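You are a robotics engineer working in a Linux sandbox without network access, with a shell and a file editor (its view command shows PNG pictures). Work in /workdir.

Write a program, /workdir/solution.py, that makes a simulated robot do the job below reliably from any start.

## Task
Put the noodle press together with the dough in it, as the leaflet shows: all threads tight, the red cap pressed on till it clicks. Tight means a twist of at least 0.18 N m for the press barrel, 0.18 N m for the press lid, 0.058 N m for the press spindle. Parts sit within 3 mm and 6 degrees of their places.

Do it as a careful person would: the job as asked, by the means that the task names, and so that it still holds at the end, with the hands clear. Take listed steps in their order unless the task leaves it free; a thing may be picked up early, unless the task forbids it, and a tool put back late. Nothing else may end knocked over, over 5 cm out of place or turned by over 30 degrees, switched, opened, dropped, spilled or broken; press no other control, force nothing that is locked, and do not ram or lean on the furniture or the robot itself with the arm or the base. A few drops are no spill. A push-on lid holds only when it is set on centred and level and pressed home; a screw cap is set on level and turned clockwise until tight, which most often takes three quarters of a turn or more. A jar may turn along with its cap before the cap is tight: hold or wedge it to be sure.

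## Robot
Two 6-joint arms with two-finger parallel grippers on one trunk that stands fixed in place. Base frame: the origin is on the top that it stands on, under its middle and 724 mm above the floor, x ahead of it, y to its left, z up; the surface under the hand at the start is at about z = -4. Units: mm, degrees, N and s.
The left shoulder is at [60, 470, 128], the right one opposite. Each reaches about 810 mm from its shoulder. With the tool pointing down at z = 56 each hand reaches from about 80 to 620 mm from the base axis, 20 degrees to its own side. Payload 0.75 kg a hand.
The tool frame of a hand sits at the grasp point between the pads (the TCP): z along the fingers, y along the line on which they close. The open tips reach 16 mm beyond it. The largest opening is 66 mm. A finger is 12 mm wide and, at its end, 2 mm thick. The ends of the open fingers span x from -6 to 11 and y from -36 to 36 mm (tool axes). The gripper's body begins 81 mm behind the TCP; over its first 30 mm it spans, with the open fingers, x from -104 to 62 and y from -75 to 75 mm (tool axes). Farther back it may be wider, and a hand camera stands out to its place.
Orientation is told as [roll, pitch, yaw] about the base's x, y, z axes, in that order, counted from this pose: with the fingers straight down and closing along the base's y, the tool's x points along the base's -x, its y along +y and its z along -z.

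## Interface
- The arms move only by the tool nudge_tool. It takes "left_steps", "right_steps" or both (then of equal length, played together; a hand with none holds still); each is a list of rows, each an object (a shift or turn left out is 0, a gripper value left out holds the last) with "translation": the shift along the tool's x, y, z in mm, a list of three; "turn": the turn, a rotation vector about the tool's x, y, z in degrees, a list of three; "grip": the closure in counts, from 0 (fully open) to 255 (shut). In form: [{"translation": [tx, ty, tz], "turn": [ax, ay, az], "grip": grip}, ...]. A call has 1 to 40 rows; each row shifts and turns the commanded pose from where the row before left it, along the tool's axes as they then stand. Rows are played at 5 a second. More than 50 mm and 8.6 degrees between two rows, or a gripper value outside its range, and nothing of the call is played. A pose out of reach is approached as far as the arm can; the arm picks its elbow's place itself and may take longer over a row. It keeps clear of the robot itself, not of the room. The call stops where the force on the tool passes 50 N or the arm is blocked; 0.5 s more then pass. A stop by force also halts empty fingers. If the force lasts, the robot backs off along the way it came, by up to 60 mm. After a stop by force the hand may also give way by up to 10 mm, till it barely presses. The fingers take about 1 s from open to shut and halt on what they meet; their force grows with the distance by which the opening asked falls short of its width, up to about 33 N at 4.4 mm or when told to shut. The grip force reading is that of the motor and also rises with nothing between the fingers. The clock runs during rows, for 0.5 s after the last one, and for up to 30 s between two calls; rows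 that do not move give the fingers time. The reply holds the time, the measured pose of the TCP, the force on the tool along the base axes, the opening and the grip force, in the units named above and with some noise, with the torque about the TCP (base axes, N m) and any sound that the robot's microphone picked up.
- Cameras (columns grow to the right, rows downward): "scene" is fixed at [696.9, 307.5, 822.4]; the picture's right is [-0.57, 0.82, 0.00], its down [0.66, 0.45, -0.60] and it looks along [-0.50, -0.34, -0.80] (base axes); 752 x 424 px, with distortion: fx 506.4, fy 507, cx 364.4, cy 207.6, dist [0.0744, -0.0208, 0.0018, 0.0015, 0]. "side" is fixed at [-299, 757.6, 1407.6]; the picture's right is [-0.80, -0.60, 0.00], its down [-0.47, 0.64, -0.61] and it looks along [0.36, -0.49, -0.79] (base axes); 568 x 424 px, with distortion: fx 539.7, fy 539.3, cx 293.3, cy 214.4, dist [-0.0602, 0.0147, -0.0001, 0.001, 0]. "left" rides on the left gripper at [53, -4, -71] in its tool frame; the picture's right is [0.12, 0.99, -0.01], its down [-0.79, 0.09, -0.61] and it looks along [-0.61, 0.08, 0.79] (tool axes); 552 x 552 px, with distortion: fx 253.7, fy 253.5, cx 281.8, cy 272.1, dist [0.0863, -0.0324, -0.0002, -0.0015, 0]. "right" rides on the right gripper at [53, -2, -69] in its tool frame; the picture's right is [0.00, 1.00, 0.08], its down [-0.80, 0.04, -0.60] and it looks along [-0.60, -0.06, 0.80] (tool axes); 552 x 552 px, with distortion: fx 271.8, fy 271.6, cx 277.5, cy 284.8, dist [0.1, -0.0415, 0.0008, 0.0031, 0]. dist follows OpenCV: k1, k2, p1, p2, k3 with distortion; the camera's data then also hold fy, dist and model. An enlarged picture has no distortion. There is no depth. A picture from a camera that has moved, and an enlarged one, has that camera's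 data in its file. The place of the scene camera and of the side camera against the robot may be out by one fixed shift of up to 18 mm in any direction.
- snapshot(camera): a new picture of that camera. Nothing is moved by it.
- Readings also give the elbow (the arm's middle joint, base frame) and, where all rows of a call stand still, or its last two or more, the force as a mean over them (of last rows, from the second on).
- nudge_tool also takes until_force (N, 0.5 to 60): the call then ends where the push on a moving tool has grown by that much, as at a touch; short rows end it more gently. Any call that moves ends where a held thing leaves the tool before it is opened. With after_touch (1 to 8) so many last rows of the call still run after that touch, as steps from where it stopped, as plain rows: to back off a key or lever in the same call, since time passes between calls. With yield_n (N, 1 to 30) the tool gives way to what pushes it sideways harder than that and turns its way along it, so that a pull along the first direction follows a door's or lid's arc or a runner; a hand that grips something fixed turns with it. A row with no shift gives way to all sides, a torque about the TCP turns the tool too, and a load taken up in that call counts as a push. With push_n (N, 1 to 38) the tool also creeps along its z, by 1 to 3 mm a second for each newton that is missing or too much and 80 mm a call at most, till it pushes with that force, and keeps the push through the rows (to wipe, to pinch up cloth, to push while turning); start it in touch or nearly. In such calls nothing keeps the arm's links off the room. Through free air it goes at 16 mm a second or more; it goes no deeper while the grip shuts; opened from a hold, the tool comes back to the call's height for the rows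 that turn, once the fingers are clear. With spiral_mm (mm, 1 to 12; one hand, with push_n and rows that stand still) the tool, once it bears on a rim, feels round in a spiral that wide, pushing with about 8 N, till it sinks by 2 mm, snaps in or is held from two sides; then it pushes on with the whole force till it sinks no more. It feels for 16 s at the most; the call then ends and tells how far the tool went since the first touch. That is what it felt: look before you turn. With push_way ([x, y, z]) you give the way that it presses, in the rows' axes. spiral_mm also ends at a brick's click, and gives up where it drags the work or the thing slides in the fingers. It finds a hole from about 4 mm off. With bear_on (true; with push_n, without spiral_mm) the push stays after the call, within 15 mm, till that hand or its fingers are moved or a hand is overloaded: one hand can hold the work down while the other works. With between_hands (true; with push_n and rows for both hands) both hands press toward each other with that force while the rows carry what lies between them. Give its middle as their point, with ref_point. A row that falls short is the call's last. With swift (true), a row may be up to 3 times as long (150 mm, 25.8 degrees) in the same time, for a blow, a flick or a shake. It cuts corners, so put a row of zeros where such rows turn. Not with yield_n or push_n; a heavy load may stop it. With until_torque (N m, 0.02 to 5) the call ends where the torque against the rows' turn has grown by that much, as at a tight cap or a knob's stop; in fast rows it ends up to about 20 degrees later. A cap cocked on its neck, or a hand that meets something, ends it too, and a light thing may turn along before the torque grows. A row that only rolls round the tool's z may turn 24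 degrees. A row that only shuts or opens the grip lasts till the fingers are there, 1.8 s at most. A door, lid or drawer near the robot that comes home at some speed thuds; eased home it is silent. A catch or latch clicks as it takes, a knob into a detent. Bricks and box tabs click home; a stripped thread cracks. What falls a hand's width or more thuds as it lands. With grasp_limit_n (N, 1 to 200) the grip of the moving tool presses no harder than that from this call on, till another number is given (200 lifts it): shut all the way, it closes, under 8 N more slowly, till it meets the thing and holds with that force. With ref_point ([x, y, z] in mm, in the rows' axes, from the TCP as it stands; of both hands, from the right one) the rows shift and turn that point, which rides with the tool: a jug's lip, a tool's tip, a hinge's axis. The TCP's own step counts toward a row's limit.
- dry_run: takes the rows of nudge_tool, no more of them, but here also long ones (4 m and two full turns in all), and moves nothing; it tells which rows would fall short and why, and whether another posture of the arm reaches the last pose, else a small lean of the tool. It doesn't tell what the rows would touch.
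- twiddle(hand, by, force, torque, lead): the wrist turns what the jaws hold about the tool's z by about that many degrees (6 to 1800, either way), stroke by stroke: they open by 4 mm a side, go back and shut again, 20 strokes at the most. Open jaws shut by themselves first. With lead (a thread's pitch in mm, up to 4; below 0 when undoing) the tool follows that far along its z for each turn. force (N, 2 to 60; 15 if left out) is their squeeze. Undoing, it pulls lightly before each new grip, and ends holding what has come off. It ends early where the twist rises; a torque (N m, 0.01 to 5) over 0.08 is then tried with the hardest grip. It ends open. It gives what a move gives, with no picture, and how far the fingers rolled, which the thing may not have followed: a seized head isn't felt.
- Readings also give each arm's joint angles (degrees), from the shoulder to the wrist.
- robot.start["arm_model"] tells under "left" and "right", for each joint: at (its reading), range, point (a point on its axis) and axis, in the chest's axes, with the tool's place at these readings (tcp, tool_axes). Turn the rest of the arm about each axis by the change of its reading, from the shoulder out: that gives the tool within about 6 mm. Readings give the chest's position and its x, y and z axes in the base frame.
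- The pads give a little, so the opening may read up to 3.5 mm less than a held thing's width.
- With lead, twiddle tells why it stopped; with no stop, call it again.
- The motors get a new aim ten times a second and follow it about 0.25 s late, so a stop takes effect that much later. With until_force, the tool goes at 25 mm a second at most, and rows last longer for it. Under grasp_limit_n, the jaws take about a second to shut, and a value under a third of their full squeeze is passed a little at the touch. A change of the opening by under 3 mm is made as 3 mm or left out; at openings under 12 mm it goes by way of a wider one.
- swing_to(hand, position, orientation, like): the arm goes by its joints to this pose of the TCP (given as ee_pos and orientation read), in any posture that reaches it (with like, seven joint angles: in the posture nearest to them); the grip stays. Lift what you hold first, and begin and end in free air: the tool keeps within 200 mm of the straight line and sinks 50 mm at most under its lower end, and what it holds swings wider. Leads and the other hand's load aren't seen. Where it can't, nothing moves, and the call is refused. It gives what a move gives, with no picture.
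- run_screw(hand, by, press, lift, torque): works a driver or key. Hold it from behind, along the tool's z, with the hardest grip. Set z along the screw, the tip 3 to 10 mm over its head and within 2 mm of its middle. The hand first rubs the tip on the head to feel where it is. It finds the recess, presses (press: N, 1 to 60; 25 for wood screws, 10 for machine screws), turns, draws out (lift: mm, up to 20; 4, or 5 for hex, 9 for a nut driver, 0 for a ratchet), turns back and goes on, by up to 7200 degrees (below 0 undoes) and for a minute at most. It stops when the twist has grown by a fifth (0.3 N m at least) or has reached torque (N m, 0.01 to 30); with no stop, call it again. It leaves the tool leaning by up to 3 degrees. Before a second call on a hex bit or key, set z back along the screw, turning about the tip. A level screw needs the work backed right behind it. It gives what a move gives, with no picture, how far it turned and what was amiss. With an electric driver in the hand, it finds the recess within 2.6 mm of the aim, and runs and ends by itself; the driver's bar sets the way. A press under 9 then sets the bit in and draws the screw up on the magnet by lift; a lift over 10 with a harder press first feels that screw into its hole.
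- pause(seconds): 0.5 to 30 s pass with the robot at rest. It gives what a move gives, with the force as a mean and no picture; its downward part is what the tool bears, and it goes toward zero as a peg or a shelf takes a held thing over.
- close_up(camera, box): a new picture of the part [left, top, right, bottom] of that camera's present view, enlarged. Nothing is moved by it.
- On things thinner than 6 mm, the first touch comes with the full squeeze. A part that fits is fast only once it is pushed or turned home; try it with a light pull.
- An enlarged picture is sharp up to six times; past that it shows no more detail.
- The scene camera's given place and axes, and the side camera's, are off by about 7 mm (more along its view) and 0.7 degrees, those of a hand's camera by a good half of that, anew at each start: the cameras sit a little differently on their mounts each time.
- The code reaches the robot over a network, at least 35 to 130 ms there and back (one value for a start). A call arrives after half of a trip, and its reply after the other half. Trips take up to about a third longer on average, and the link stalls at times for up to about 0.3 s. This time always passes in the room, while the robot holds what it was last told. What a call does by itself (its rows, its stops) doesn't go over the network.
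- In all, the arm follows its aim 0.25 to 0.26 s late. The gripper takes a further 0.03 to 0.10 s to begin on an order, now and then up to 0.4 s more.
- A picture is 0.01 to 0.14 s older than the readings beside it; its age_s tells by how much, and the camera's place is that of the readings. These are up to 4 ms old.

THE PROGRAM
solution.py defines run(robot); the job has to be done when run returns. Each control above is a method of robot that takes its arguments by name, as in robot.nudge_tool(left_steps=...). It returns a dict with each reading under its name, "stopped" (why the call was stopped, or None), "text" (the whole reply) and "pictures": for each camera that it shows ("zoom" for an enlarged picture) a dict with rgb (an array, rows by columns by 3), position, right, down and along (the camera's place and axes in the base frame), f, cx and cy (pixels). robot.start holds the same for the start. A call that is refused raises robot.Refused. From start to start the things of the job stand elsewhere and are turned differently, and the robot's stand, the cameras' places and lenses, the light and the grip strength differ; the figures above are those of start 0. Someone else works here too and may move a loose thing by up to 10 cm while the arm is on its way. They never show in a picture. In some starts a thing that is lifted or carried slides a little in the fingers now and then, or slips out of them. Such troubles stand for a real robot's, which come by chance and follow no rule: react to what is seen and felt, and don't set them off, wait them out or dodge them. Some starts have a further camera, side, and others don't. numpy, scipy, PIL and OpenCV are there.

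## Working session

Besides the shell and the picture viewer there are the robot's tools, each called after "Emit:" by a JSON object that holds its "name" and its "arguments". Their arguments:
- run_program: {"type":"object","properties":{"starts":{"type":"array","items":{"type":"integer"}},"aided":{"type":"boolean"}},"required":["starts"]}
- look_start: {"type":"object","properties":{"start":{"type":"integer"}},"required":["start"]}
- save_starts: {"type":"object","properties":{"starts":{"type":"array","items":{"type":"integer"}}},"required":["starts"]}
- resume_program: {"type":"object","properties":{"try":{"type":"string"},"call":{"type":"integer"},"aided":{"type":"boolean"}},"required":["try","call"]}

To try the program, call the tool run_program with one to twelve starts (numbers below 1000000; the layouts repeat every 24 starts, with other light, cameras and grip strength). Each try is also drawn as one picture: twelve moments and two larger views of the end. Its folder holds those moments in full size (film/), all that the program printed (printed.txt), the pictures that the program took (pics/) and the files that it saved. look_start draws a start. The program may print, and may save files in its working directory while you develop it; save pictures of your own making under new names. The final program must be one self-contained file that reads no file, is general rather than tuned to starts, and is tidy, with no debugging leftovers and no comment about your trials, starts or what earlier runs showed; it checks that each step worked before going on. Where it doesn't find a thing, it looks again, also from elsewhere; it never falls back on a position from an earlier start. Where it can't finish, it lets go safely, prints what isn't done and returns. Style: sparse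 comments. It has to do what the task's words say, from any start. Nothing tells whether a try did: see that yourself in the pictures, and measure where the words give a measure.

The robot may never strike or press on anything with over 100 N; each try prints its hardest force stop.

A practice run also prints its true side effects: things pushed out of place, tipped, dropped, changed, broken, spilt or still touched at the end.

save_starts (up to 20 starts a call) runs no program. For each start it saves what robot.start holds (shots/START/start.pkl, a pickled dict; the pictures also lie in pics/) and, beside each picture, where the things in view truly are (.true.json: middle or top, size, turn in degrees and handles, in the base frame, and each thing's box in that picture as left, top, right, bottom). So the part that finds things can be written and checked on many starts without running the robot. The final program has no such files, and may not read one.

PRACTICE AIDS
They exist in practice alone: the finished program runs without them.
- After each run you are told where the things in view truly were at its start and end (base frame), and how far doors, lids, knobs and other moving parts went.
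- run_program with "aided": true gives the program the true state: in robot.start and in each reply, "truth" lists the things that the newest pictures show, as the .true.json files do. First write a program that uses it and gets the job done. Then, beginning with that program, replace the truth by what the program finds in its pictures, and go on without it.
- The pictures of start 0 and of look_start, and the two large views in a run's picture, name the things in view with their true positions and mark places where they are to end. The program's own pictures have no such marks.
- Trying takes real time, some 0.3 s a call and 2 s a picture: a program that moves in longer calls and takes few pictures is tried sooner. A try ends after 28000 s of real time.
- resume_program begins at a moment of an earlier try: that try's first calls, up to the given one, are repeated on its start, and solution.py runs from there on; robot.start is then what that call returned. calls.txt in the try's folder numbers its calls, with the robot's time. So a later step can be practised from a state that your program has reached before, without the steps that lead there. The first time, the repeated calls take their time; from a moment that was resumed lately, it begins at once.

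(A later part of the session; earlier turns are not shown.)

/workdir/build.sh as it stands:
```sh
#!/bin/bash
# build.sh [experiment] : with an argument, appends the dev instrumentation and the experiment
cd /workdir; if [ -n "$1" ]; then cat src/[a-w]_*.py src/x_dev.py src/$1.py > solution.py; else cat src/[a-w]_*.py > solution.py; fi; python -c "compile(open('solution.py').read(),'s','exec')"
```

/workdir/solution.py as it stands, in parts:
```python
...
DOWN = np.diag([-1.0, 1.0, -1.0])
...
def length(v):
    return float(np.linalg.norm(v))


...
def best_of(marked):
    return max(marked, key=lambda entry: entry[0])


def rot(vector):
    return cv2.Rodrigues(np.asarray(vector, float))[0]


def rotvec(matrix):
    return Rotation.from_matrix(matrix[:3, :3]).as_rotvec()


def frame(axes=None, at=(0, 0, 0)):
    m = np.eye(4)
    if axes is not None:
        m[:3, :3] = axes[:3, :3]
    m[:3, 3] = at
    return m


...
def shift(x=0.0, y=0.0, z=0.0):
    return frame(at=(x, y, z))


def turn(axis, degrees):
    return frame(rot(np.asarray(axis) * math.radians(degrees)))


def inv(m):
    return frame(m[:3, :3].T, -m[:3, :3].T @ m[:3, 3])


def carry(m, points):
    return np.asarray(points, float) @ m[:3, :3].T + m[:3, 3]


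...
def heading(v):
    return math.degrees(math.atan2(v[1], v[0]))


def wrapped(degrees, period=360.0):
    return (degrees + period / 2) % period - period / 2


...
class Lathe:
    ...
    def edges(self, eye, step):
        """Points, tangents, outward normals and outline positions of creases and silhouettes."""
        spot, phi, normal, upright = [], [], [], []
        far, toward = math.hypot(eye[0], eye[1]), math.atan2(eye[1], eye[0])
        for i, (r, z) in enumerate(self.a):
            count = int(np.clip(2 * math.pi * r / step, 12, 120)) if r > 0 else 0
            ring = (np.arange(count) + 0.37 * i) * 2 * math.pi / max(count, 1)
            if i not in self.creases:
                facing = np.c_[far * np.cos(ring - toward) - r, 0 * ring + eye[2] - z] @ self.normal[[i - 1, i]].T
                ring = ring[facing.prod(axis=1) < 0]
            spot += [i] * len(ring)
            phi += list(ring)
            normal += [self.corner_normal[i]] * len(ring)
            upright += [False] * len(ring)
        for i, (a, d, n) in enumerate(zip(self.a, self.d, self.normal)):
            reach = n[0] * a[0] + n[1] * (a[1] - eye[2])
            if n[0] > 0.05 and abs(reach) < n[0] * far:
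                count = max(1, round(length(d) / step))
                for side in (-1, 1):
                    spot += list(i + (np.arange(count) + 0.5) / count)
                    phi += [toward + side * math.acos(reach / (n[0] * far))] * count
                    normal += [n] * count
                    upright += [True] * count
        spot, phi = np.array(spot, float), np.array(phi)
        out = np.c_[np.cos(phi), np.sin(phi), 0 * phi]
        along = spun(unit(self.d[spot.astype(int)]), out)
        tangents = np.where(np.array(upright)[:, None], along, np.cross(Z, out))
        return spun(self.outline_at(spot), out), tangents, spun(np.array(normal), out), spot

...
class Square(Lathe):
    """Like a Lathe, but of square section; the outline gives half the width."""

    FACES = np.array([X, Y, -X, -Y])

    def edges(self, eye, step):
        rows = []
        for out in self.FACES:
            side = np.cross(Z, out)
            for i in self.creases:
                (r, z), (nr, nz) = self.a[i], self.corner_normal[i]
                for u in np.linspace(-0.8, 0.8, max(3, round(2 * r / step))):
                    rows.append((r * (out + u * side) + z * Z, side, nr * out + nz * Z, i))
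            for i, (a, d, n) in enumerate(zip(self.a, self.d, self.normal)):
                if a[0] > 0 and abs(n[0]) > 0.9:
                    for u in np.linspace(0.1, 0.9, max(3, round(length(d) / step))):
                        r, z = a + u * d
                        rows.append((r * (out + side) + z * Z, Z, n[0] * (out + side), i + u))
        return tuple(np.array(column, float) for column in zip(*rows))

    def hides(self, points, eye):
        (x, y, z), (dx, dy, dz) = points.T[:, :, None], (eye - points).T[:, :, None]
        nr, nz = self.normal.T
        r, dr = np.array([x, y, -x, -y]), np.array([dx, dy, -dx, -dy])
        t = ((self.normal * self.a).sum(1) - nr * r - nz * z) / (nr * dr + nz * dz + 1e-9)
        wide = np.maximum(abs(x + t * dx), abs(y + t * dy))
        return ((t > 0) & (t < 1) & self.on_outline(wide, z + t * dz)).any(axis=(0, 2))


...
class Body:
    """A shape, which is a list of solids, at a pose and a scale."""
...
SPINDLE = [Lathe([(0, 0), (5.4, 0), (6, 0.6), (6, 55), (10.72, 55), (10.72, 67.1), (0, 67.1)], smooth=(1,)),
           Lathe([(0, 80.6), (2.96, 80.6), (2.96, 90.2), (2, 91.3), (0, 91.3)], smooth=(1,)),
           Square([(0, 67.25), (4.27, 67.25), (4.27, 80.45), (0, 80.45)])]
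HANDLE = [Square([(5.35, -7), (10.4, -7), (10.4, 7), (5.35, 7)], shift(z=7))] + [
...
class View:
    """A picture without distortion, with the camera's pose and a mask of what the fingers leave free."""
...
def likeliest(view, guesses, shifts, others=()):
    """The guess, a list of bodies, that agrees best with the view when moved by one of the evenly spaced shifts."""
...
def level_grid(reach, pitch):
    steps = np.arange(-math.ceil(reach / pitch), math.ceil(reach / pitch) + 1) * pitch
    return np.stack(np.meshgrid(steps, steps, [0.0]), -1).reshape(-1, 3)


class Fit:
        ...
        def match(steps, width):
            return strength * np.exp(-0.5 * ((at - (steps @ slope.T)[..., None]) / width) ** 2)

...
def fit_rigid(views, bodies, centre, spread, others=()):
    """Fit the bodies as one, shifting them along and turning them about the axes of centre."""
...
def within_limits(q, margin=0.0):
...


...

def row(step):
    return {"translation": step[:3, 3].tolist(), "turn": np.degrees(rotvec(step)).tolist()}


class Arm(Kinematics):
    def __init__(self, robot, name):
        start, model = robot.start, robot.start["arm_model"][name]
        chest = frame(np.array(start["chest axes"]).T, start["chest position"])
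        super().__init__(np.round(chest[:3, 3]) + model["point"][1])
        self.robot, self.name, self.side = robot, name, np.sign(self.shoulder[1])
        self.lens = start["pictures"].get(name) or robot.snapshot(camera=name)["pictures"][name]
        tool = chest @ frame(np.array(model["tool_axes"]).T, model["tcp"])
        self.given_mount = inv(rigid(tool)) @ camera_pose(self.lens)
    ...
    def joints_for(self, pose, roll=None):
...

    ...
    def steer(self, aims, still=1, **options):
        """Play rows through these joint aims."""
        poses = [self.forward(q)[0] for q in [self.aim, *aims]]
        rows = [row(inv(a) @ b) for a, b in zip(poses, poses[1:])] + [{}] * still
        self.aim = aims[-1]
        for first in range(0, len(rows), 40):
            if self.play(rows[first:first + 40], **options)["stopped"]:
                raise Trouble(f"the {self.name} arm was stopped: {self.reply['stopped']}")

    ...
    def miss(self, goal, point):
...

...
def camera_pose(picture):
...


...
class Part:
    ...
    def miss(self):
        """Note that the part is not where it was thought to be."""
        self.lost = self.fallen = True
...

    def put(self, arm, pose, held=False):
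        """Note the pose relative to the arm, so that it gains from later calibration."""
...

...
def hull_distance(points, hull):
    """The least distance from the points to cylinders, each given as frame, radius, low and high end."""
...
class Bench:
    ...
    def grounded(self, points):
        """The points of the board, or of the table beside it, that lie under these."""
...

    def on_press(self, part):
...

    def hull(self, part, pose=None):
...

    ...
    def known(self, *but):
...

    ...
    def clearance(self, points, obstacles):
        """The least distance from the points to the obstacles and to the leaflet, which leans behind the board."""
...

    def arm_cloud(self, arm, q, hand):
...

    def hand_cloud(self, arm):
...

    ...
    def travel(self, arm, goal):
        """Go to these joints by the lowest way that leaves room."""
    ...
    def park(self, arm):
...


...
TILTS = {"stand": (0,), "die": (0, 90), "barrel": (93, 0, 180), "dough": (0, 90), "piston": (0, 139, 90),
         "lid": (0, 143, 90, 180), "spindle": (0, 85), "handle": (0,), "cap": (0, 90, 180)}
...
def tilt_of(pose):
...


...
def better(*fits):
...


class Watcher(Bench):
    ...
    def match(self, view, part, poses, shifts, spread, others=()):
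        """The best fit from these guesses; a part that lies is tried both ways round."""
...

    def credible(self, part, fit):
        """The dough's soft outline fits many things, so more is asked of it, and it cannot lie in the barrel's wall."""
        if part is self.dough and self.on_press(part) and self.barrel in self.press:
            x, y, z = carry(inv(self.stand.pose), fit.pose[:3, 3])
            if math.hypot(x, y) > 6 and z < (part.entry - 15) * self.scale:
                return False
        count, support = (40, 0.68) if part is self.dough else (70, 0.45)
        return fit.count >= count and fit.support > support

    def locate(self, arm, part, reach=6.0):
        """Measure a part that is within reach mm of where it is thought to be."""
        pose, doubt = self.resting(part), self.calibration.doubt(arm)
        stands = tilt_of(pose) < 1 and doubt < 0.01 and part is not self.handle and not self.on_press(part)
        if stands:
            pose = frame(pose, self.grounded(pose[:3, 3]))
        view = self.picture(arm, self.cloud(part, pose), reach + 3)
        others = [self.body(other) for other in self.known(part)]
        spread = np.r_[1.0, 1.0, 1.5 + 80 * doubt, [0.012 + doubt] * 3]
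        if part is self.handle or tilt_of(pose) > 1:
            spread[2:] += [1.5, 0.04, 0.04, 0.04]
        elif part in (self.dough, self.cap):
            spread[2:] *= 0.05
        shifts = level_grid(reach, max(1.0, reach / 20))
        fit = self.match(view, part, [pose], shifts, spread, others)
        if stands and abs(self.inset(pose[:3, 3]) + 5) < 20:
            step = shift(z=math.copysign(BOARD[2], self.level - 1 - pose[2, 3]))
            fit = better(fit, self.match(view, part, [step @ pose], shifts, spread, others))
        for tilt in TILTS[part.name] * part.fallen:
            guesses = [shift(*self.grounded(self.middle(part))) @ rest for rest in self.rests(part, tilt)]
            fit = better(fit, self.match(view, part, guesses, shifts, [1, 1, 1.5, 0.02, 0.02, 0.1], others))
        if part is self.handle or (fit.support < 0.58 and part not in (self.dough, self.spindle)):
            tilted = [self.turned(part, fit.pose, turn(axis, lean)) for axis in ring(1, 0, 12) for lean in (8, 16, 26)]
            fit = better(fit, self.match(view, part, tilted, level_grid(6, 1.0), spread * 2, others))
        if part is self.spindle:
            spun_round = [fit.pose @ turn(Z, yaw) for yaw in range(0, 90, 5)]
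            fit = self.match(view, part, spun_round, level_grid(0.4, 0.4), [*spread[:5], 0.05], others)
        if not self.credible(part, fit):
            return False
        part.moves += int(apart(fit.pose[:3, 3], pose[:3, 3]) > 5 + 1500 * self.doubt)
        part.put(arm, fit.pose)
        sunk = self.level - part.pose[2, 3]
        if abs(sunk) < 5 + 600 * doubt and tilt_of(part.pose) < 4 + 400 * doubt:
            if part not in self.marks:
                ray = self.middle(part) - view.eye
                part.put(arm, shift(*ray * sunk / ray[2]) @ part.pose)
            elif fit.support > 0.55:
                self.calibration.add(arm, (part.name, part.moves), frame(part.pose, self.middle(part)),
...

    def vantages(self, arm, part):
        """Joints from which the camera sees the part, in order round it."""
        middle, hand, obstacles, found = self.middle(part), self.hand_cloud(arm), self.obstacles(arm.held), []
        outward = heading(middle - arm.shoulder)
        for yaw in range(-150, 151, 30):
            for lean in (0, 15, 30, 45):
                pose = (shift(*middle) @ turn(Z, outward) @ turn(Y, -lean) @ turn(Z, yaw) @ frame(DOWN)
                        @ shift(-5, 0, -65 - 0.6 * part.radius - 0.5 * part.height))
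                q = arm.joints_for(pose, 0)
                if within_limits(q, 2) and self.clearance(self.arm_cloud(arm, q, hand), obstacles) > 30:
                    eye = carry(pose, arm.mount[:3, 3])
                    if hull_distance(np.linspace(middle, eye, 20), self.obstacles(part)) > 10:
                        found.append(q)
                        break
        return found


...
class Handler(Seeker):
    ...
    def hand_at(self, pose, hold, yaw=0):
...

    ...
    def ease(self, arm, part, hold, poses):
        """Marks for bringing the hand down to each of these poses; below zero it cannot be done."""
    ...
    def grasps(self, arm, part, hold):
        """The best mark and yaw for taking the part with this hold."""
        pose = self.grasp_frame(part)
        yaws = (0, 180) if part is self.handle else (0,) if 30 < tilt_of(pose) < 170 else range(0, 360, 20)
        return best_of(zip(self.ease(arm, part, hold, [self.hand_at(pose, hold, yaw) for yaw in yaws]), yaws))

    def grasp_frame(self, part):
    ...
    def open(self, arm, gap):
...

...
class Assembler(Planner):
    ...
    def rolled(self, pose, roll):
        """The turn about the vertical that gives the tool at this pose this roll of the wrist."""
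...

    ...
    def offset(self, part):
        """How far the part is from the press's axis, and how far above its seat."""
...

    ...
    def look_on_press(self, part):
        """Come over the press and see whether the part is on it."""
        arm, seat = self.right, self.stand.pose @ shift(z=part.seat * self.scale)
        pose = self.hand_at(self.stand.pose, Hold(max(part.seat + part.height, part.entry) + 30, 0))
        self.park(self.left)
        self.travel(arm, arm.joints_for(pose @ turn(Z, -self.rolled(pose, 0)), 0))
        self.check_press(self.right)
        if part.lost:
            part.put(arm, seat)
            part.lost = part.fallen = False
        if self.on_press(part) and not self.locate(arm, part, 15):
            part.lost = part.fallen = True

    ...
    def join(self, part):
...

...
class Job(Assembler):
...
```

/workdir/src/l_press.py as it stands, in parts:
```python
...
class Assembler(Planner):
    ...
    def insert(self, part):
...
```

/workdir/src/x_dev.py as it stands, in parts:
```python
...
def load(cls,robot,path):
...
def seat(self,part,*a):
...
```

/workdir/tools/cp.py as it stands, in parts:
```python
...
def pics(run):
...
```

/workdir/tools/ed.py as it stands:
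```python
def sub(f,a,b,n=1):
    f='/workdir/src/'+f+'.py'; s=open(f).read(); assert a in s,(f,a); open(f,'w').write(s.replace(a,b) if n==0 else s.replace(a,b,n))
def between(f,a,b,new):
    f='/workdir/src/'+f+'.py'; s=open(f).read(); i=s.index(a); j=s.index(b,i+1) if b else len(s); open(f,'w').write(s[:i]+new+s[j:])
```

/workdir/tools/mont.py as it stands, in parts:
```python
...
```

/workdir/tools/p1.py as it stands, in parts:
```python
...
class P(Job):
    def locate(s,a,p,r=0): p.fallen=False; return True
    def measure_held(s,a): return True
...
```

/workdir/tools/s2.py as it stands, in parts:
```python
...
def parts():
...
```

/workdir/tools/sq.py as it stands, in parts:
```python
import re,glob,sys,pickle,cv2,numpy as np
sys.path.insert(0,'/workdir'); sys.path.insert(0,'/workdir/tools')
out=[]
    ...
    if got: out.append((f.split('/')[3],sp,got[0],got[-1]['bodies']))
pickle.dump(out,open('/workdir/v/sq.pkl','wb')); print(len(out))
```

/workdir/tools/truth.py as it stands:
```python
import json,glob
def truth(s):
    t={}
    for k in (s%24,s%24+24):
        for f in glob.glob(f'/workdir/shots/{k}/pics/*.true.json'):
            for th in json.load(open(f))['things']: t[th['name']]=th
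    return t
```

```bash
cd /workdir && cat > /tmp/a.py <<'E'
import sys,pickle; sys.path[:0]=['/workdir','/workdir/tools']
from solution import *
import solution
class Sq(Square):
    k=1;bottom=True
    def edges(self, eye, step):
        p,t,n,s=Square.edges(self,eye,step)
        vert=abs(t[:,2])>.5
        if self.k==0: keep=~vert
        else: keep=np.ones(len(p),bool); p[vert,:2]*=self.k; n[vert]*=8
        if not self.bottom: keep&=vert|(p[:,2]>75)
        return p[keep],t[keep],n[keep],s[keep]
D=pickle.load(open('/workdir/v/sq.pkl','rb')); R=collections.defaultdict(list)
for n,sp,d,b in D:
    v=View(cv2.imdecode(d['jpg'],1)[:,:,::-1].copy(),d['f'],d['c'],d['pose'],cv2.imdecode(d['free'],0))
    _,pose,s=b[0]; others=[Body(getattr(solution,k),p,s) for k,p,s in d['others'] if k=='LID']
    err=lambda p: wrapped(heading(p[:3,0])-sp,90)
    for w,rough,k in itertools.product((4.27,4.5),(0.1,0.25),(0,0.93,1)):
        q=Sq([(0, 67.25), (w, 67.25), (w, 80.45), (0, 80.45)],rough=rough); q.k=k
        sol=[q]+SPINDLE[:2]
        bodies=likeliest(v,[[Body(sol,pose@turn(Z,y),s)] for y in range(-17,73,5)],level_grid(.4,.4),others)
        f=fit_rigid([v],bodies,shift(*carry(pose,Z*45)),[1,1,1.5,.012,.012,.05],others)
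        R[w,rough,k].append((err(f.pose),f.support))
for k,e in R.items(): e,s=np.array(e).T; print(k,'mean %.1f sd %.1f max %.1f'%(np.mean(e),np.std(e),np.abs(e).max()),s.mean().round(3))
E
time python /tmp/a.py
```

```text
(4.27, 0.1, 0) mean -2.5 sd 3.4 max 13.4 0.627
(4.27, 0.1, 0.93) mean -0.7 sd 3.7 max 9.4 0.606
(4.27, 0.1, 1) mean -1.6 sd 3.7 max 8.6 0.633
(4.27, 0.25, 0) mean -1.8 sd 2.6 max 9.5 0.806
(4.27, 0.25, 0.93) mean -0.7 sd 3.3 max 8.4 0.793
(4.27, 0.25, 1) mean -1.6 sd 3.1 max 8.3 0.805
(4.5, 0.1, 0) mean -1.9 sd 1.9 max 9.1 0.651
(4.5, 0.1, 0.93) mean -1.2 sd 3.2 max 8.3 0.637
(4.5, 0.1, 1) mean -1.7 sd 2.6 max 8.0 0.629
(4.5, 0.25, 0) mean -1.7 sd 1.9 max 7.8 0.81
(4.5, 0.25, 0.93) mean -1.2 sd 2.8 max 7.5 0.805
(4.5, 0.25, 1) mean -2.0 sd 2.9 max 7.2 0.798
real	0m58.249s
user	0m58.331s
sys	0m0.104s
```

```bash
cd /workdir && sed -i 's/for w,rough,k in itertools.product.*/for w,rough,k in itertools.product((4.45,4.55,4.65,4.8),(0.1,0.18),(80.45,80.0,80.9)):/; s/(w, 80.45), (0, 80.45)\],rough=rough); q.k=k/(w, k), (0, k)],rough=rough); q.k=0/' /tmp/a.py && echo "print(np.round(R[4.55,0.18,80.45],1)[:,0])" >> /tmp/a.py && time python /tmp/a.py
```

```text
(4.45, 0.1, 80.45) mean -1.8 sd 1.9 max 8.3 0.653
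(4.45, 0.1, 80.0) mean -1.8 sd 1.8 max 8.2 0.656
(4.45, 0.1, 80.9) mean -1.9 sd 2.1 max 9.2 0.642
(4.45, 0.18, 80.45) mean -1.8 sd 1.8 max 8.1 0.772
(4.45, 0.18, 80.0) mean -1.7 sd 1.8 max 8.0 0.771
(4.45, 0.18, 80.9) mean -1.8 sd 2.0 max 8.8 0.77
(4.55, 0.1, 80.45) mean -1.9 sd 2.0 max 9.4 0.643
(4.55, 0.1, 80.0) mean -1.9 sd 2.2 max 10.2 0.636
(4.55, 0.1, 80.9) mean -2.0 sd 2.5 max 10.2 0.636
(4.55, 0.18, 80.45) mean -1.7 sd 1.9 max 7.8 0.763
(4.55, 0.18, 80.0) mean -1.8 sd 2.0 max 8.3 0.759
(4.55, 0.18, 80.9) mean -1.9 sd 2.2 max 9.5 0.762
(4.65, 0.1, 80.45) mean -1.7 sd 3.1 max 6.8 0.615
(4.65, 0.1, 80.0) mean -2.4 sd 4.0 max 11.9 0.605
(4.65, 0.1, 80.9) mean -1.8 sd 2.6 max 6.7 0.618
(4.65, 0.18, 80.45) mean -1.6 sd 2.5 max 7.6 0.744
(4.65, 0.18, 80.0) mean -2.1 sd 2.9 max 10.0 0.736
(4.65, 0.18, 80.9) mean -1.8 sd 2.9 max 8.0 0.747
(4.8, 0.1, 80.45) mean -1.9 sd 8.3 max 19.9 0.587
(4.8, 0.1, 80.0) mean -2.5 sd 9.4 max 22.1 0.585
(4.8, 0.1, 80.9) mean -1.5 sd 6.9 max 13.6 0.592
(4.8, 0.18, 80.45) mean -1.4 sd 7.9 max 20.9 0.709
(4.8, 0.18, 80.0) mean -3.1 sd 8.9 max 21.5 0.706
(4.8, 0.18, 80.9) mean -1.6 sd 6.3 max 13.8 0.718
[-1.5 -2.9 -0.3 -1.5 -2.   1.  -2.4 -0.2 -1.4 -0.7 -0.4 -0.3  0.8 -1.9
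 -0.5 -0.1 -0.6 -3.8 -1.1 -1.6 -2.  -1.8 -7.8 -1.6 -1.3 -7.2 -1.8 -4.1
 -2.2 -2.7 -4.8 -3.5  0.4 -2.5 -2.3  0.2 -1.5 -1.8  0.6  0.7]
real	1m44.991s
user	1m45.087s
sys	0m0.132s
```

```bash
cd /workdir && awk '$2>100 && $2<860' runs/040_start152/calls.txt | awk '{printf "%s%s ", (substr($4,1,1)=="c"?"c":int($2-p+0.5)), ($1%20==0?"["$1"]":""); p=$2}'; echo; python - <<'E'
import sys; sys.path.insert(0,'/workdir/tools')
from cp import pics
import os
p=pics('040_152'); last=0
for k,f in p.items():
    d=int(os.path.basename(f).split('_')[0])-k
    if d!=last and k<500: print(k,d,end='; ')
    last=d
E
```

```text
102 c[40] 3 c 3 c 7 c 5 c 4 3 c c 6 c c 3 c c 7 c[60] c 36 1 6 c 2 2 2 2 c 7 c 2 2 1 1 3 c 6 1[80] 4 c 2 2 2 5 1 2 2 c 4 2 4 c 2 2 2 2 c 4[100] c 2 2 1 1 2 c 5 1 4 c c c c c 7 c c c 1[120] 1 2 6 1 1 2 2 3 c c 6 c c 3 c c 7 c c 27[140] 1 4 c 2 2 1 2 c 4 c 2 2 1 1 2 c 4 1 6 c[160] 2 1 2 2 1 1 2 2 c 5 c c 2 2 1 2 1 1 c c[180] 2 1 1 2 c c 1 2 c 2 2 1 2 c 6 c c 2 1 c[200] c 2 1 8 1 1 4 c 2 1 2 1 5 1 1 3 c 2 1 8[220] 1 1 3 c 2 1 1 1 2 1 4 1 1 1 c 2 1 1 1 1[240] 1 1 1 1 1 1 1 2 c c 6 2 3 c 2 2 2 1 2 1[260] 2 2 c 6 c 2 2 1 2 2 c 5 2 4 c 2 2 3 2 2[280] 2 c 4 c c 2 1 c c 4 1 2 2 c c 2 c c 2 c[300] c 3 2 3 c 2 2 2 2 c 4 c 2 2 1 2 2 c 4 2[320] 5 c 2 2 1 1 2 2 c 4 c c 2 1 c c 3 1 2 2[340] c c 2 3 c 2 2 1 2 2 2 c 8 c c 2 1 2 1 1[360] 1 1 2 c c 2 1 8 1 2 3 c 2 1 2 1 7 1 1 3[380] c 2 1 7 1 1 3 c 2 1 3 1 2 1 c 2 2 1 1 1[400] 1 2 1 1 1 1 1 1 1 1 1 1 1 1 1 1 1 1 2 c[420] c 2 5 c 3 2 2 2 c 7 c c 2 1 2 1 c c 2 1[440] 8 1 1 3 c 2 1 2 1 5 1 1 4 c 2 
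386 386
5 1; 10 2; 15 3; 21 4; 25 5; 27 6; 31 7; 33 8; 38 9; 40 10; 44 11; 46 12; 51 13; 54 14; 60 15; 65 16; 70 17; 72 18; 82 19; 90 20; 94 21; 107 22; 111 23; 129 25; 133 26; 143 27; 156 28; 169 29; 179 30; 194 31; 208 32; 224 33; 235 34; 254 35; 271 36; 288 37; 312 38; 331 39; 354 40; 381 41; 420 42; 437 43; 461 44; 491 45; 
```

```bash
cd /workdir && python tools/cp.py 040_152 100 119 143; sed -n 104,126p runs/040_start152/calls.txt | tr '\n' ';'; for k in 133 138 140 141 142; do cat runs/040_start152/pics/${k}_zoom.json; echo; done
```

```text
386 386
104 261.3 s nudge_tool;105 262.7 s nudge_tool;106 264.8 s nudge_tool;107 264.9 s close_up;108 270.1 s nudge_tool;109 271.5 s nudge_tool;110 275.8 s nudge_tool;111 275.9 s close_up;112 276.5 s close_up;113 276.9 s close_up;114 277.2 s close_up;115 277.6 s close_up;116 284.2 s nudge_tool;117 284.3 s close_up;118 284.8 s close_up;119 285.4 s close_up;120 286.5 s nudge_tool;121 287.7 s nudge_tool;122 290.1 s nudge_tool;123 295.9 s nudge_tool;124 296.8 s nudge_tool;125 298.0 s nudge_tool;126 300.4 s nudge_tool;
{"position": [239.0, -13.0, 130.4], "right": [-0.3437, 0.9388, -0.0195], "down": [0.7907, 0.3005, 0.5335], "along": [0.5067, 0.1679, -0.8457], "f": 247.7, "cx": 271.2, "cy": 279.5, "age_s": 0.046}
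{"position": [278.5, -23.5, 141.5], "right": [-0.342, -0.9109, 0.2308], "down": [-0.7628, 0.4125, 0.4979], "along": [-0.5488, -0.0058, -0.836], "f": 990.6, "cx": 342.7, "cy": 463.2, "age_s": 0.045}
{"position": [278.5, -23.5, 141.4], "right": [-0.342, -0.9108, 0.2312], "down": [-0.7627, 0.4127, 0.4979], "along": [-0.5489, -0.0061, -0.8359], "f": 524.0, "cx": 306.2, "cy": 382.0, "age_s": 0.027}
{"position": [278.5, -23.5, 141.4], "right": [-0.342, -0.9108, 0.2312], "down": [-0.7627, 0.4127, 0.4979], "along": [-0.5489, -0.0061, -0.8359], "f": 929.1, "cx": 689.7, "cy": 745.3, "age_s": 0.042}cat: runs/040_start152/pics/133_zoom.json: No such file or directory
```

View /workdir/v/cp.png

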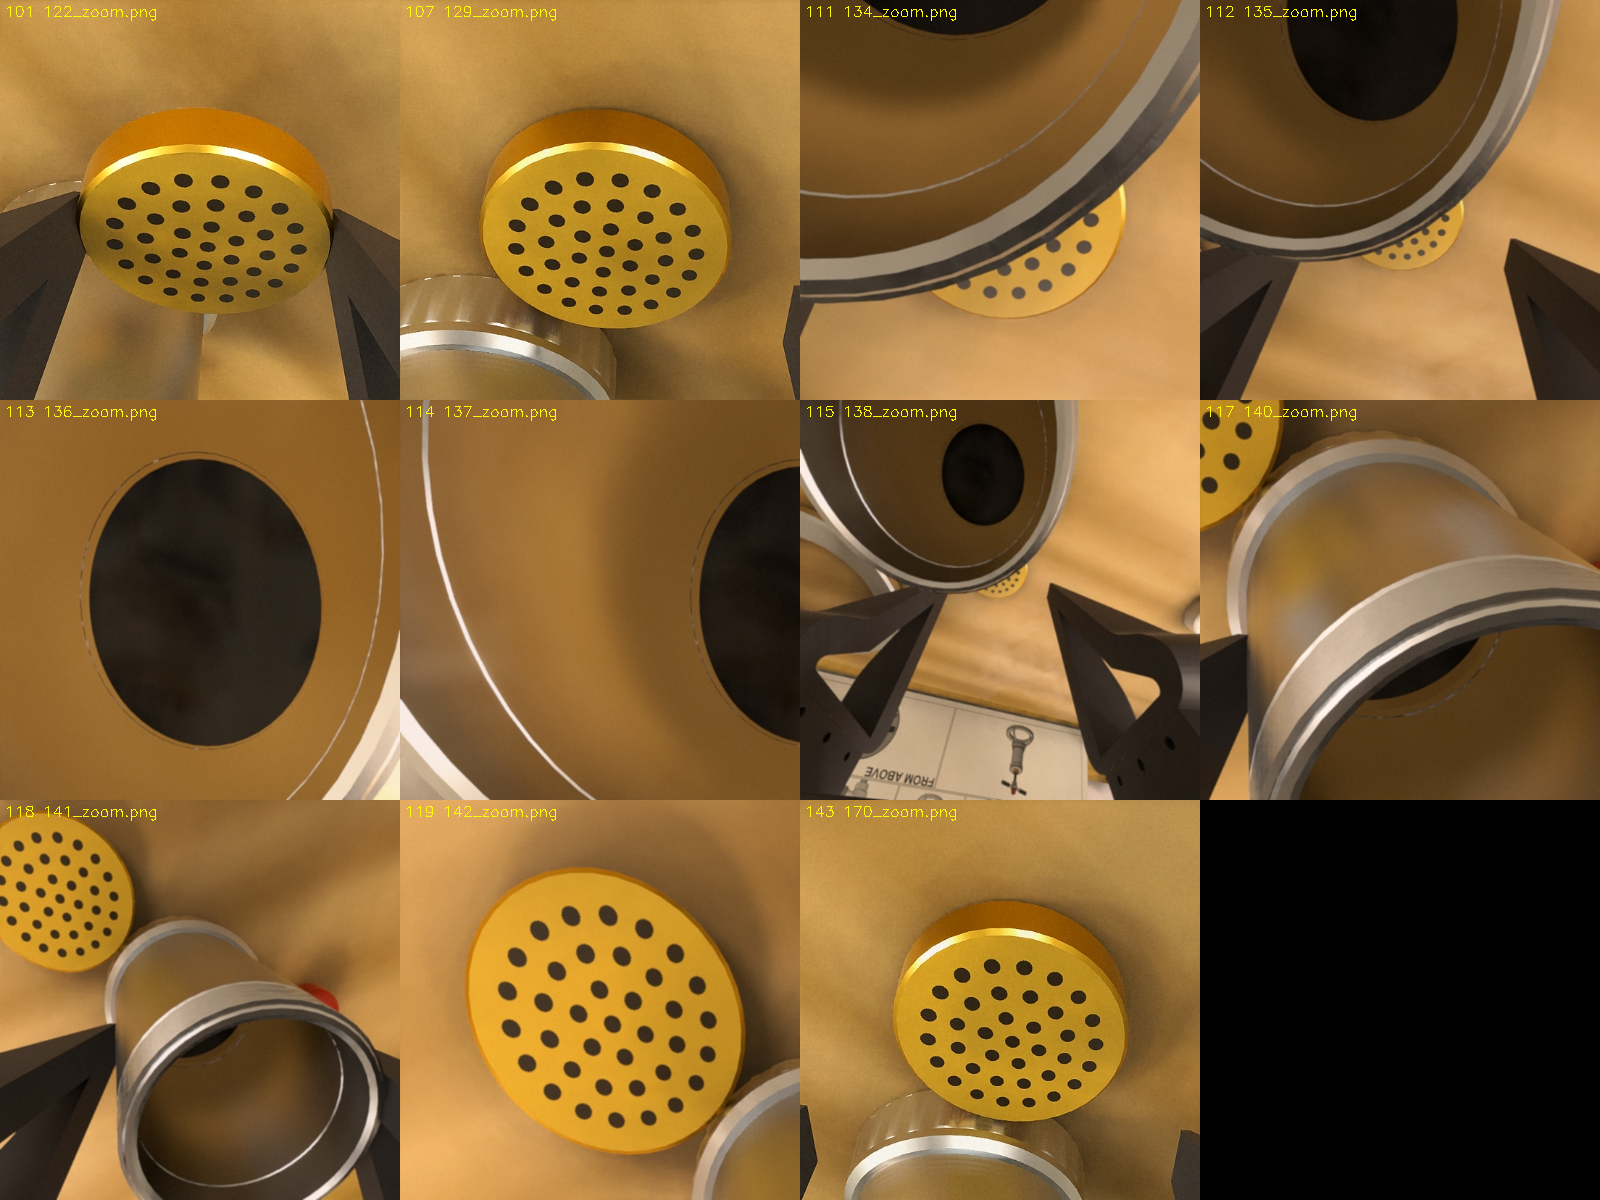

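```bash
cd /workdir && cp -r src bak/src6
python - <<'E'
import sys; sys.path.insert(0,'tools')
from ed import *
between('e_arm','def row(step):','class Arm(','''def rows_for(step):
    """The step as one row or, where it is too long for that, as several."""
    way, angles = step[:3, 3], np.degrees(rotvec(step))
    only_rolls = length(np.r_[way, angles[:2]]) < 1e-6
    if length(way) < 49 and length(angles) < (23.5 if only_rolls else 8.5):
        return [{"translation": way.tolist(), "turn": angles.tolist()}]
    half = frame(rot(rotvec(step) / 2), way / 2)
    return rows_for(half) + rows_for(inv(half) @ step)


''')
sub('e_arm','rows = [row(inv(a) @ b) for a, b in zip(poses, poses[1:])] + [{}] * still','rows = [row for a, b in zip(poses, poses[1:]) for row in rows_for(inv(a) @ b)] + [{}] * still')
between('b_shapes','''            for i, (a, d, n) in enumerate(zip(self.a, self.d, self.normal)):
                if a[0] > 0''','        return tuple(np.array(column','')
sub('b_shapes','"""Like a Lathe, but of square section; the outline gives half the width."""','"""Like a Lathe, but of square section; the outline gives half the width, and only its creases count as edges."""')
sub('c_parts','(4.27, 67.25), (4.27, 80.45), (0, 80.45)','(4.45, 67.25), (4.45, 80.2), (0, 80.2)')
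between('h_sight','    def credible(','    def locate(','''    def credible(self, part, fit):
        """The dough's soft outline fits many things, so more is asked of it."""
        count, support = (40, 0.68) if part is self.dough else (70, 0.45)
        return fit.count >= count and fit.support > support

    def possible(self, part, pose):
        """A loose part cannot lie within another, nor the dough in the barrel's wall."""
        if not self.on_press(part):
            hulls = [cylinder for other in self.known(part, *self.press) for cylinder in self.hull(other)]
            return hull_distance([self.middle(part, pose)], hulls) > -3
        x, y, z = carry(inv(self.stand.pose), pose[:3, 3])
        enclosed = part is self.dough and self.barrel in self.press and z < (part.entry - 15) * self.scale
        return not enclosed or math.hypot(x, y) < 6

    def stacked(self, part):
        """The poses that the part can have on its way down to its seat."""
        return [self.stand.pose @ shift(z=height * self.scale) @ turn(Z, yaw)
                for height in range(part.seat, part.entry + 1, 3)
                for yaw in range(0, 180 if part is self.handle else 1, 4)]

''')
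sub('h_sight','''        for tilt in TILTS[part.name] * part.fallen:
            guesses = [shift(*self.grounded(self.middle(part)))''','''        if self.on_press(part) and fit.support < (0.75 if part is self.handle else 0.55):
            fit = better(fit, self.match(view, part, self.stacked(part), level_grid(2, 1.0), spread, others))
        for tilt in TILTS[part.name] * part.fallen:
            guesses = [shift(*self.grounded(self.middle(part)))''')
sub('h_sight','''        if not self.credible(part, fit):
            return False
        part.moves''','''        if not self.credible(part, fit) or not self.possible(part, fit.pose):
            return False
        part.moves''')
between('h_sight','    def vantages(',None,'''    def in_sight(self, arm, part, hand):
        """Whether nothing stands between the part and the camera of a hand at this pose."""
        line = np.linspace(self.middle(part), carry(hand, arm.mount[:3, 3]), 20)
        return hull_distance(line, self.obstacles(part)) > 10

    def vantages(self, arm, part):
        """Joints from which the camera sees the part, in order round it."""
        middle, hand, obstacles, found = self.middle(part), self.hand_cloud(arm), self.obstacles(arm.held), []
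        outward = heading(middle - arm.shoulder)
        for yaw in range(-150, 151, 30):
            for lean in (0, 15, 30, 45):
                pose = (shift(*middle) @ turn(Z, outward) @ turn(Y, -lean) @ turn(Z, yaw) @ frame(DOWN)
                        @ shift(-5, 0, -65 - 0.6 * part.radius - 0.5 * part.height))
                q = arm.joints_for(pose, 0)
                if (within_limits(q, 2) and self.clearance(self.arm_cloud(arm, q, hand), obstacles) > 30
                        and self.in_sight(arm, part, pose)):
                    found.append(q)
                    break
        return found
''')
sub('j_hands','''        return best_of(zip(self.ease(arm, part, hold, [self.hand_at(pose, hold, yaw) for yaw in yaws]), yaws))
''','''        hands = [self.hand_at(pose, hold, yaw) for yaw in yaws]
        return best_of((mark if mark < 0 or self.in_sight(arm, part, shift(z=part.rise) @ hand) else 0.3 * mark, yaw)
                       for mark, hand, yaw in zip(self.ease(arm, part, hold, hands), hands, yaws))
''')
sub('l_press','''        """Come over the press and see whether the part is on it."""''','''        """Come over the press, from another side each time, and see whether the part is on it."""''')
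sub('l_press','''        self.park(self.left)
        self.travel(arm, arm.joints_for(pose @ turn(Z, -self.rolled(pose, 0)), 0))''','''        roll = wrapped(120 * len(part.misses))
        self.park(self.left)
        self.travel(arm, arm.joints_for(pose @ turn(Z, -self.rolled(pose, roll)), 0))''')
sub('l_press','''not self.locate(arm, part, 15):
            part.lost = part.fallen = True''','''not self.locate(arm, part, 15):
            part.miss()''')
E
./build.sh; awk 'length>120' solution.py; cat tools/p.sh; cat tools/p1.py | head -90
```

```text
cd /workdir/tools; export OMP_NUM_THREADS=1; (python $1 $(seq 0 11) >/tmp/a 2>&1 & python $1 $(seq 12 23) >/tmp/b 2>&1; wait; cat /tmp/a /tmp/b)
"""planner on a fake robot"""
from s3 import *
from truth import truth
class Fake:
    def __init__(s,k): s.start=pickle.load(open(f'/workdir/shots/{k}/start.pkl','rb'))
def follow(a,path,speed=0,free=True):
    for q in path:
        if not within_limits(q,-1): OUT.append(f'LIMIT{np.degrees(q).round()}'); break
    m=np.degrees(min(q[2] for q in path)); ELB[a.held.name[:3] if a.held else '-']=round(min(ELB.get(a.held.name[:3] if a.held else '-',99),m))
    a.q=a.aim=np.array(path[-1])
Arm.follow=follow; Arm.bear=lambda a,f:None
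def set_gap(a,g,f=0): a.gap=g or CUR[0]-1.5
Arm.set_gap=set_gap
CUR=[0,0]; ELB={}; OUT=[]
class P(Job):
    def locate(s,a,p,r=0): p.fallen=False; return True
    def measure_held(s,a): return True
    def locate_press(s,*a): return True
    def grasp(s,a,p,h): CUR[0]=h.width*s.scale; OUT.append(f'{a.name[0].upper()}:{p.name[:4]}'+(f'/{h.tilt:.0f}'+f'h{h.height}'*(p is s.barrel) if h.tilt else '')+(f'!{s.grasps(a,p,h)[0]:.0f}' if s.grasps(a,p,h)[0]<8 else '')); super().grasp(a,p,h)
    def set_down(s,a,spot,*k): OUT[-1]+='>(%.0f,%.0f)'%tuple(spot[:2,3])+('t%.0f'%tilt_of(spot))*(tilt_of(spot)>1); super().set_down(a,spot,*k)
    def first_stroke(s): s.let_go(s.right,66)
    def screw(s,p): pass
    def tighten(s,*a): pass
    def press_home(s,m): s.right.clicked=True
    def slide_stand(s): super().slide_stand(); OUT[-1]+='>>(%.0f,%.0f)'%tuple(s.stand.pose[:2,3])
    def seated(s,p,k=0): return True
def setup(k,jolt=None):
    w=P(Fake(k)); T=truth(k); c=w.calibration; c.scale=T['beech board']['size'][0]/820; c.board=T['noodle press stand']['foot_top_z'][0]; c.count=lambda a:9
    b=T['beech board']; w.board=shift(*b['centre'][:2])@turn(Z,b['yaw']+90)
    for p in w.parts: p.put(w.left,truepose(T,p,c.scale,c.board)); p.lost=False
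    for a in w.arms: a.q=REST*[a.side,1,1,1,1,1]
    w.fixtures = [carry(w.spindle.pose, ring(40, 0, 12)), carry(w.handle.pose, ring(50, 0, 12))]
    return w
if __name__=='__main__':
  for k in map(int,sys.argv[1:]):
    w=setup(k); OUT.clear(); ELB.clear(); t=time.time()
    try:
        for p in w.parts[1:]: w.fit(p)
        w.come_clear()
    except Trouble as e: OUT.append('!!! '+str(e))
    print(k,*[o for o in OUT if len(o)>6],'d%.0f'%apart(w.site,w.right.shoulder),*[f'{n}{e}' for n,e in ELB.items() if e<44 or n=='sta'],round(time.time()-t),flush=True)
```

```bash
cd /workdir && sed -i 's/^    def seated(s,p,k=0): return True/&\n    def off_centre(s,p): return 0/' tools/p1.py && bash tools/p.sh p1.py
```

```text
0 L:barr/-62h50>(235,40) R:die>(423,-357) R:stan>>(283,-76) L:doug>(223,70) L:pist>(253,72) L:lid>(264,53) d452 -37 sta79 dou41 pis39 14
1 L:barr/-62h50>(259,-100) R:doug>(258,-200) R:stan/-20>>(407,-187) L:die>(236,49) L:pist>(236,49) d448 sta74 6
2 L:barr/-81h72>(447,263) R:stan>>(267,-97) L:die>(257,53) L:barr>(267,33) L:doug/-20>(257,53) L:pist>(257,53) L:cap>(217,63) R:cap!8 d427 -40 sta71 dou43 13
3 L:barr/-54h72!4>(210,-193) R:stan/-20>>(238,-62) L:die>(215,87) L:doug>(346,10) L:pist>(346,10) d445 -37 sta75 die38 dou43 9
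4 L:barr/45h72>(414,-77) R:cap>(340,-343) L:stan/-20>>(253,-88) L:die>(241,63) L:doug>(231,63) L:pist>(241,63) d428 -41 sta65 dou43 25
5 L:barr/-62h50>(376,152) R:die>(378,-339) R:lid>(445,-141) L:stan/-20>>(277,-85) L:barr>(241,36) L:doug>(282,45) L:pist>(263,65) R:cap/-20>(368,-338) d442 -38 sta63 dou43 pis39 20
6 L:barr/-71h60>(229,16) R:stan>>(378,-157) L:doug>(251,-23) L:pist>(252,-33) R:lid!5 L:cap>(241,-24) d447 sta59 11
7 L:barr/-63h50!8>(211,-215) R:cap>(443,-341) R:stan>>(248,-84) L:die>(246,66) L:doug>(246,66) L:pist>(226,65) d429 -37 sta47 dou40 15
8 L:barr/-71h60>(213,35) R:stan>>(363,-137) L:die/-20>(345,12) L:doug>(276,-12) L:pist>(205,15) d450 sta66 9
9 L:barr/-71h60>(247,10) R:stan>>(327,-125) L:die>(368,-2) L:doug>(238,-1) L:pist>(238,-1) d436 sta52 10
10 L:barr/93h50>(435,293)t93 L:barr/-62h50>(394,-130) R:die>(300,-324) R:cap>(168,-204) L:stan/-45>>(259,-60) L:doug>(187,65) L:pist>(208,84) d456 -37 sta68 pis39 12
11 L:barr/-54h72>(409,-139) R:lid>(329,-139) L:stan>>(228,-56) L:die>(358,18) L:doug>(346,-0) L:pist>(368,17) L:cap/20>(421,-40) d446 -37 sta47 die40 pis39 30
12 L:barr/93h50>(413,218)t93 L:barr/-62h50>(247,-190) R:cap/-20>(354,-386) R:stan>>(242,-60) L:die>(197,89) L:pist>(329,33) d449 -37 sta68 die38 pis39 20
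13 L:barr/-71h72>(428,230) R:stan/-20>>(279,-106) L:die>(294,45) L:barr>(284,35) L:doug>(294,45) L:pist>(294,45) d425 -37 sta59 dou40 pis43 13
14 L:barr/54h50!3>(233,-56) R:lid>(428,-370) R:stan/-20>>(362,-129) L:doug>(244,-27) L:pist>(234,-26) d456 sta69 6
15 L:barr/-93h50>(361,298)t93 L:barr/-62h50>(201,32) R:die>(207,-158) R:lid>(209,-58) R:stan/-20>>(348,-121) L:doug>(281,21) L:pist>(281,21) d453 sta78 9
16 L:barr/93h50>(303,269)t93 L:barr/-54h50>(406,-148) R:die>(384,-361) R:cap/-20>(242,-223) L:stan/-20>>(258,-61) d455 -37 sta74 dou40 12
17 L:barr/-68h60>(240,-170) R:stan/-20>>(390,-157) L:die>(268,-19) L:doug>(278,-29) L:lid>(237,0) d455 -39 sta61 7
18 L:barr/-54h60>(382,-134) R:cap>(385,-325) R:stan>>(266,-88) L:die>(227,58) L:doug>(227,58) L:pist>(227,58) d434 sta56 28
19 L:barr/-81h72>(266,-180) R:doug>(253,-110) R:stan/-20>>(396,-163) L:die>(248,-10) L:pist>(269,-39) d455 sta77 9
20 L:barr/-71h60>(329,-142) R:stan>>(194,-81) L:doug>(329,-2) L:pist>(330,-12) L:cap>(369,1) d411 sta50 13
21 L:barr/-71h72>(434,236) R:cap>(312,-343) R:stan>>(225,-71) L:die>(223,81) L:barr>(335,6) L:doug>(365,3) L:pist>(347,25) d432 -37 sta57 die38 dou41 pis40 17
22 L:barr/-62h50>(402,306) R:stan/-20>>(313,-118) L:die>(327,14) L:barr>(354,38) R:barr/-20h74.0>(424,-367) L:doug>(327,14) d433 sta71 36
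23 L:barr/105h50>(451,118)t90 L:barr/-59h50>(255,-30) R:stan>>(422,-193) L:die/-20>(365,-22) L:doug>(275,-40) L:pist>(265,-40) d456 sta61 10
```

```bash
cd /workdir && cat > tools/h1.py <<'E'
import sys,pickle,json,time; sys.path[:0]=['/workdir','/workdir/tools']
from solution import *
import solution
class Fake: start=pickle.load(open('/workdir/shots/8/start.pkl','rb'))
w=Job(Fake()); a=w.right; w.calibration.scale=(228-3)/231; w.calibration.board=3; w.calibration.doubt=lambda a:0.003
def load(k):
    p=json.load(open(f'/workdir/runs/040_start152/pics/{k}_zoom.json')); rgb=cv2.imread(f'/workdir/runs/040_start152/pics/{k}_zoom.png')[:,:,::-1].copy()
    v=View(rgb,p['f'],(p['cx'],p['cy']),camera_pose(p)); w.picture=lambda *x:v; return v
_f=solution.fit_rigid
def fr(*x):
    f=_f(*x); print('  fit %.2f %d'%(f.support,f.count),f.pose[:3,3].round(1),'tilt %.1f h %.0f'%(tilt_of(f.pose),heading(f.pose[:3,0]))); return f
for k in (567,612):
    v=load(k); best=None
    for s in (0.94,0.955,0.97):
      w.calibration.scale=s
      for dz in (-10,0,10):
        st=shift(368,-136,5+dz); B=[Body(p.solids,st@shift(z=p.seat*s),s) for p in (w.stand,w.barrel,w.lid)]
        B=likeliest(v,[B],level_grid(40,2)); f=_f([v],B,B[2].pose,[3,3,6,.05,.05,.001]); f=_f([v],f.bodies,f.bodies[2].pose,[2,2,4,.02,.02,.001])
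        if not best or f.support>best[0].support: best=f,s
    f,s=best; print(k,f.support,s,f.pose[:3,3]); w.calibration.scale=s
    v.pose=shift(368,-136,3)@inv(f.pose)@v.pose
    w.press=[w.stand]; w.stand.put(a,shift(368,-136,3)); w.stand.lost=False
    for p in w.parts[1:7]: p.put(a,shift()); p.lost=False; w.join(p)
    solution.fit_rigid=fr
    for z,yaw in ((224,0),(236,40),(236,130),(240,77)):
        w.handle.put(a,w.stand.pose@shift(z=z*s)@turn(Z,yaw)); w.handle.lost=False; t=time.time()
        print(w.locate(a,w.handle,8),np.round(w.offset(w.handle),1),round(time.time()-t,1))
    solution.fit_rigid=_f
E
python tools/h1.py
```

```text
567 0.5122725397215168 0.955 [ 368.2251502  -129.08454591    3.67789202]
  fit 0.19 270 [ 374.8 -131.2  220.3] tilt 2.7 h 2
  fit 0.83 251 [ 368.1 -135.9  215.9] tilt 0.5 h 137
  fit 0.83 251 [ 368.1 -135.8  215.9] tilt 0.6 h 137
True [ 0.2 -1. ] 3.1
  fit 0.22 305 [ 370.5 -133.4  228.2] tilt 4.4 h 46
  fit 0.83 251 [ 368.1 -135.9  215.9] tilt 0.5 h 137
  fit 0.83 251 [ 368.1 -135.8  215.9] tilt 0.6 h 137
True [ 0.2 -1. ] 3.2
  fit 0.23 297 [ 365.  -128.3  224.1] tilt 2.7 h 132
  fit 0.83 251 [ 368.1 -135.9  215.9] tilt 0.5 h 137
  fit 0.83 251 [ 368.1 -135.8  215.9] tilt 0.6 h 137
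True [ 0.2 -1. ] 3.1
  fit 0.16 321 [ 370.6 -129.3  230. ] tilt 5.5 h 77
  fit 0.83 251 [ 368.1 -135.9  215.9] tilt 0.5 h 137
  fit 0.83 251 [ 368.1 -135.8  215.9] tilt 0.6 h 137
True [ 0.2 -1. ] 3.0
612 0.6336007946817928 0.955 [ 366.52645588 -119.301312      3.97287032]
  fit 0.21 295 [ 374.5 -139.   215.2] tilt 2.8 h 2
  fit 0.77 299 [ 368.1 -135.9  216.6] tilt 0.6 h 137
  fit 0.77 299 [ 368.1 -135.9  216.6] tilt 0.6 h 137
True [ 0.1 -0.4] 3.3
  fit 0.16 335 [ 359.9 -127.5  227.8] tilt 2.7 h 44
  fit 0.77 299 [ 368.1 -135.9  216.6] tilt 0.6 h 137
  fit 0.77 299 [ 368.1 -135.9  216.6] tilt 0.6 h 137
True [ 0.1 -0.4] 3.2
  fit 0.25 315 [ 369.3 -134.4  222.1] tilt 2.6 h 133
  fit 0.77 299 [ 368.1 -135.9  216.6] tilt 0.6 h 137
  fit 0.77 299 [ 368.1 -135.9  216.6] tilt 0.6 h 137
True [ 0.1 -0.4] 3.4
  fit 0.16 356 [ 369.4 -141.3  235.6] tilt 5.5 h 76
  fit 0.77 299 [ 368.1 -135.9  216.6] tilt 0.6 h 137
  fit 0.77 299 [ 368.1 -135.9  216.6] tilt 0.6 h 137
True [ 0.1 -0.4] 3.4
```

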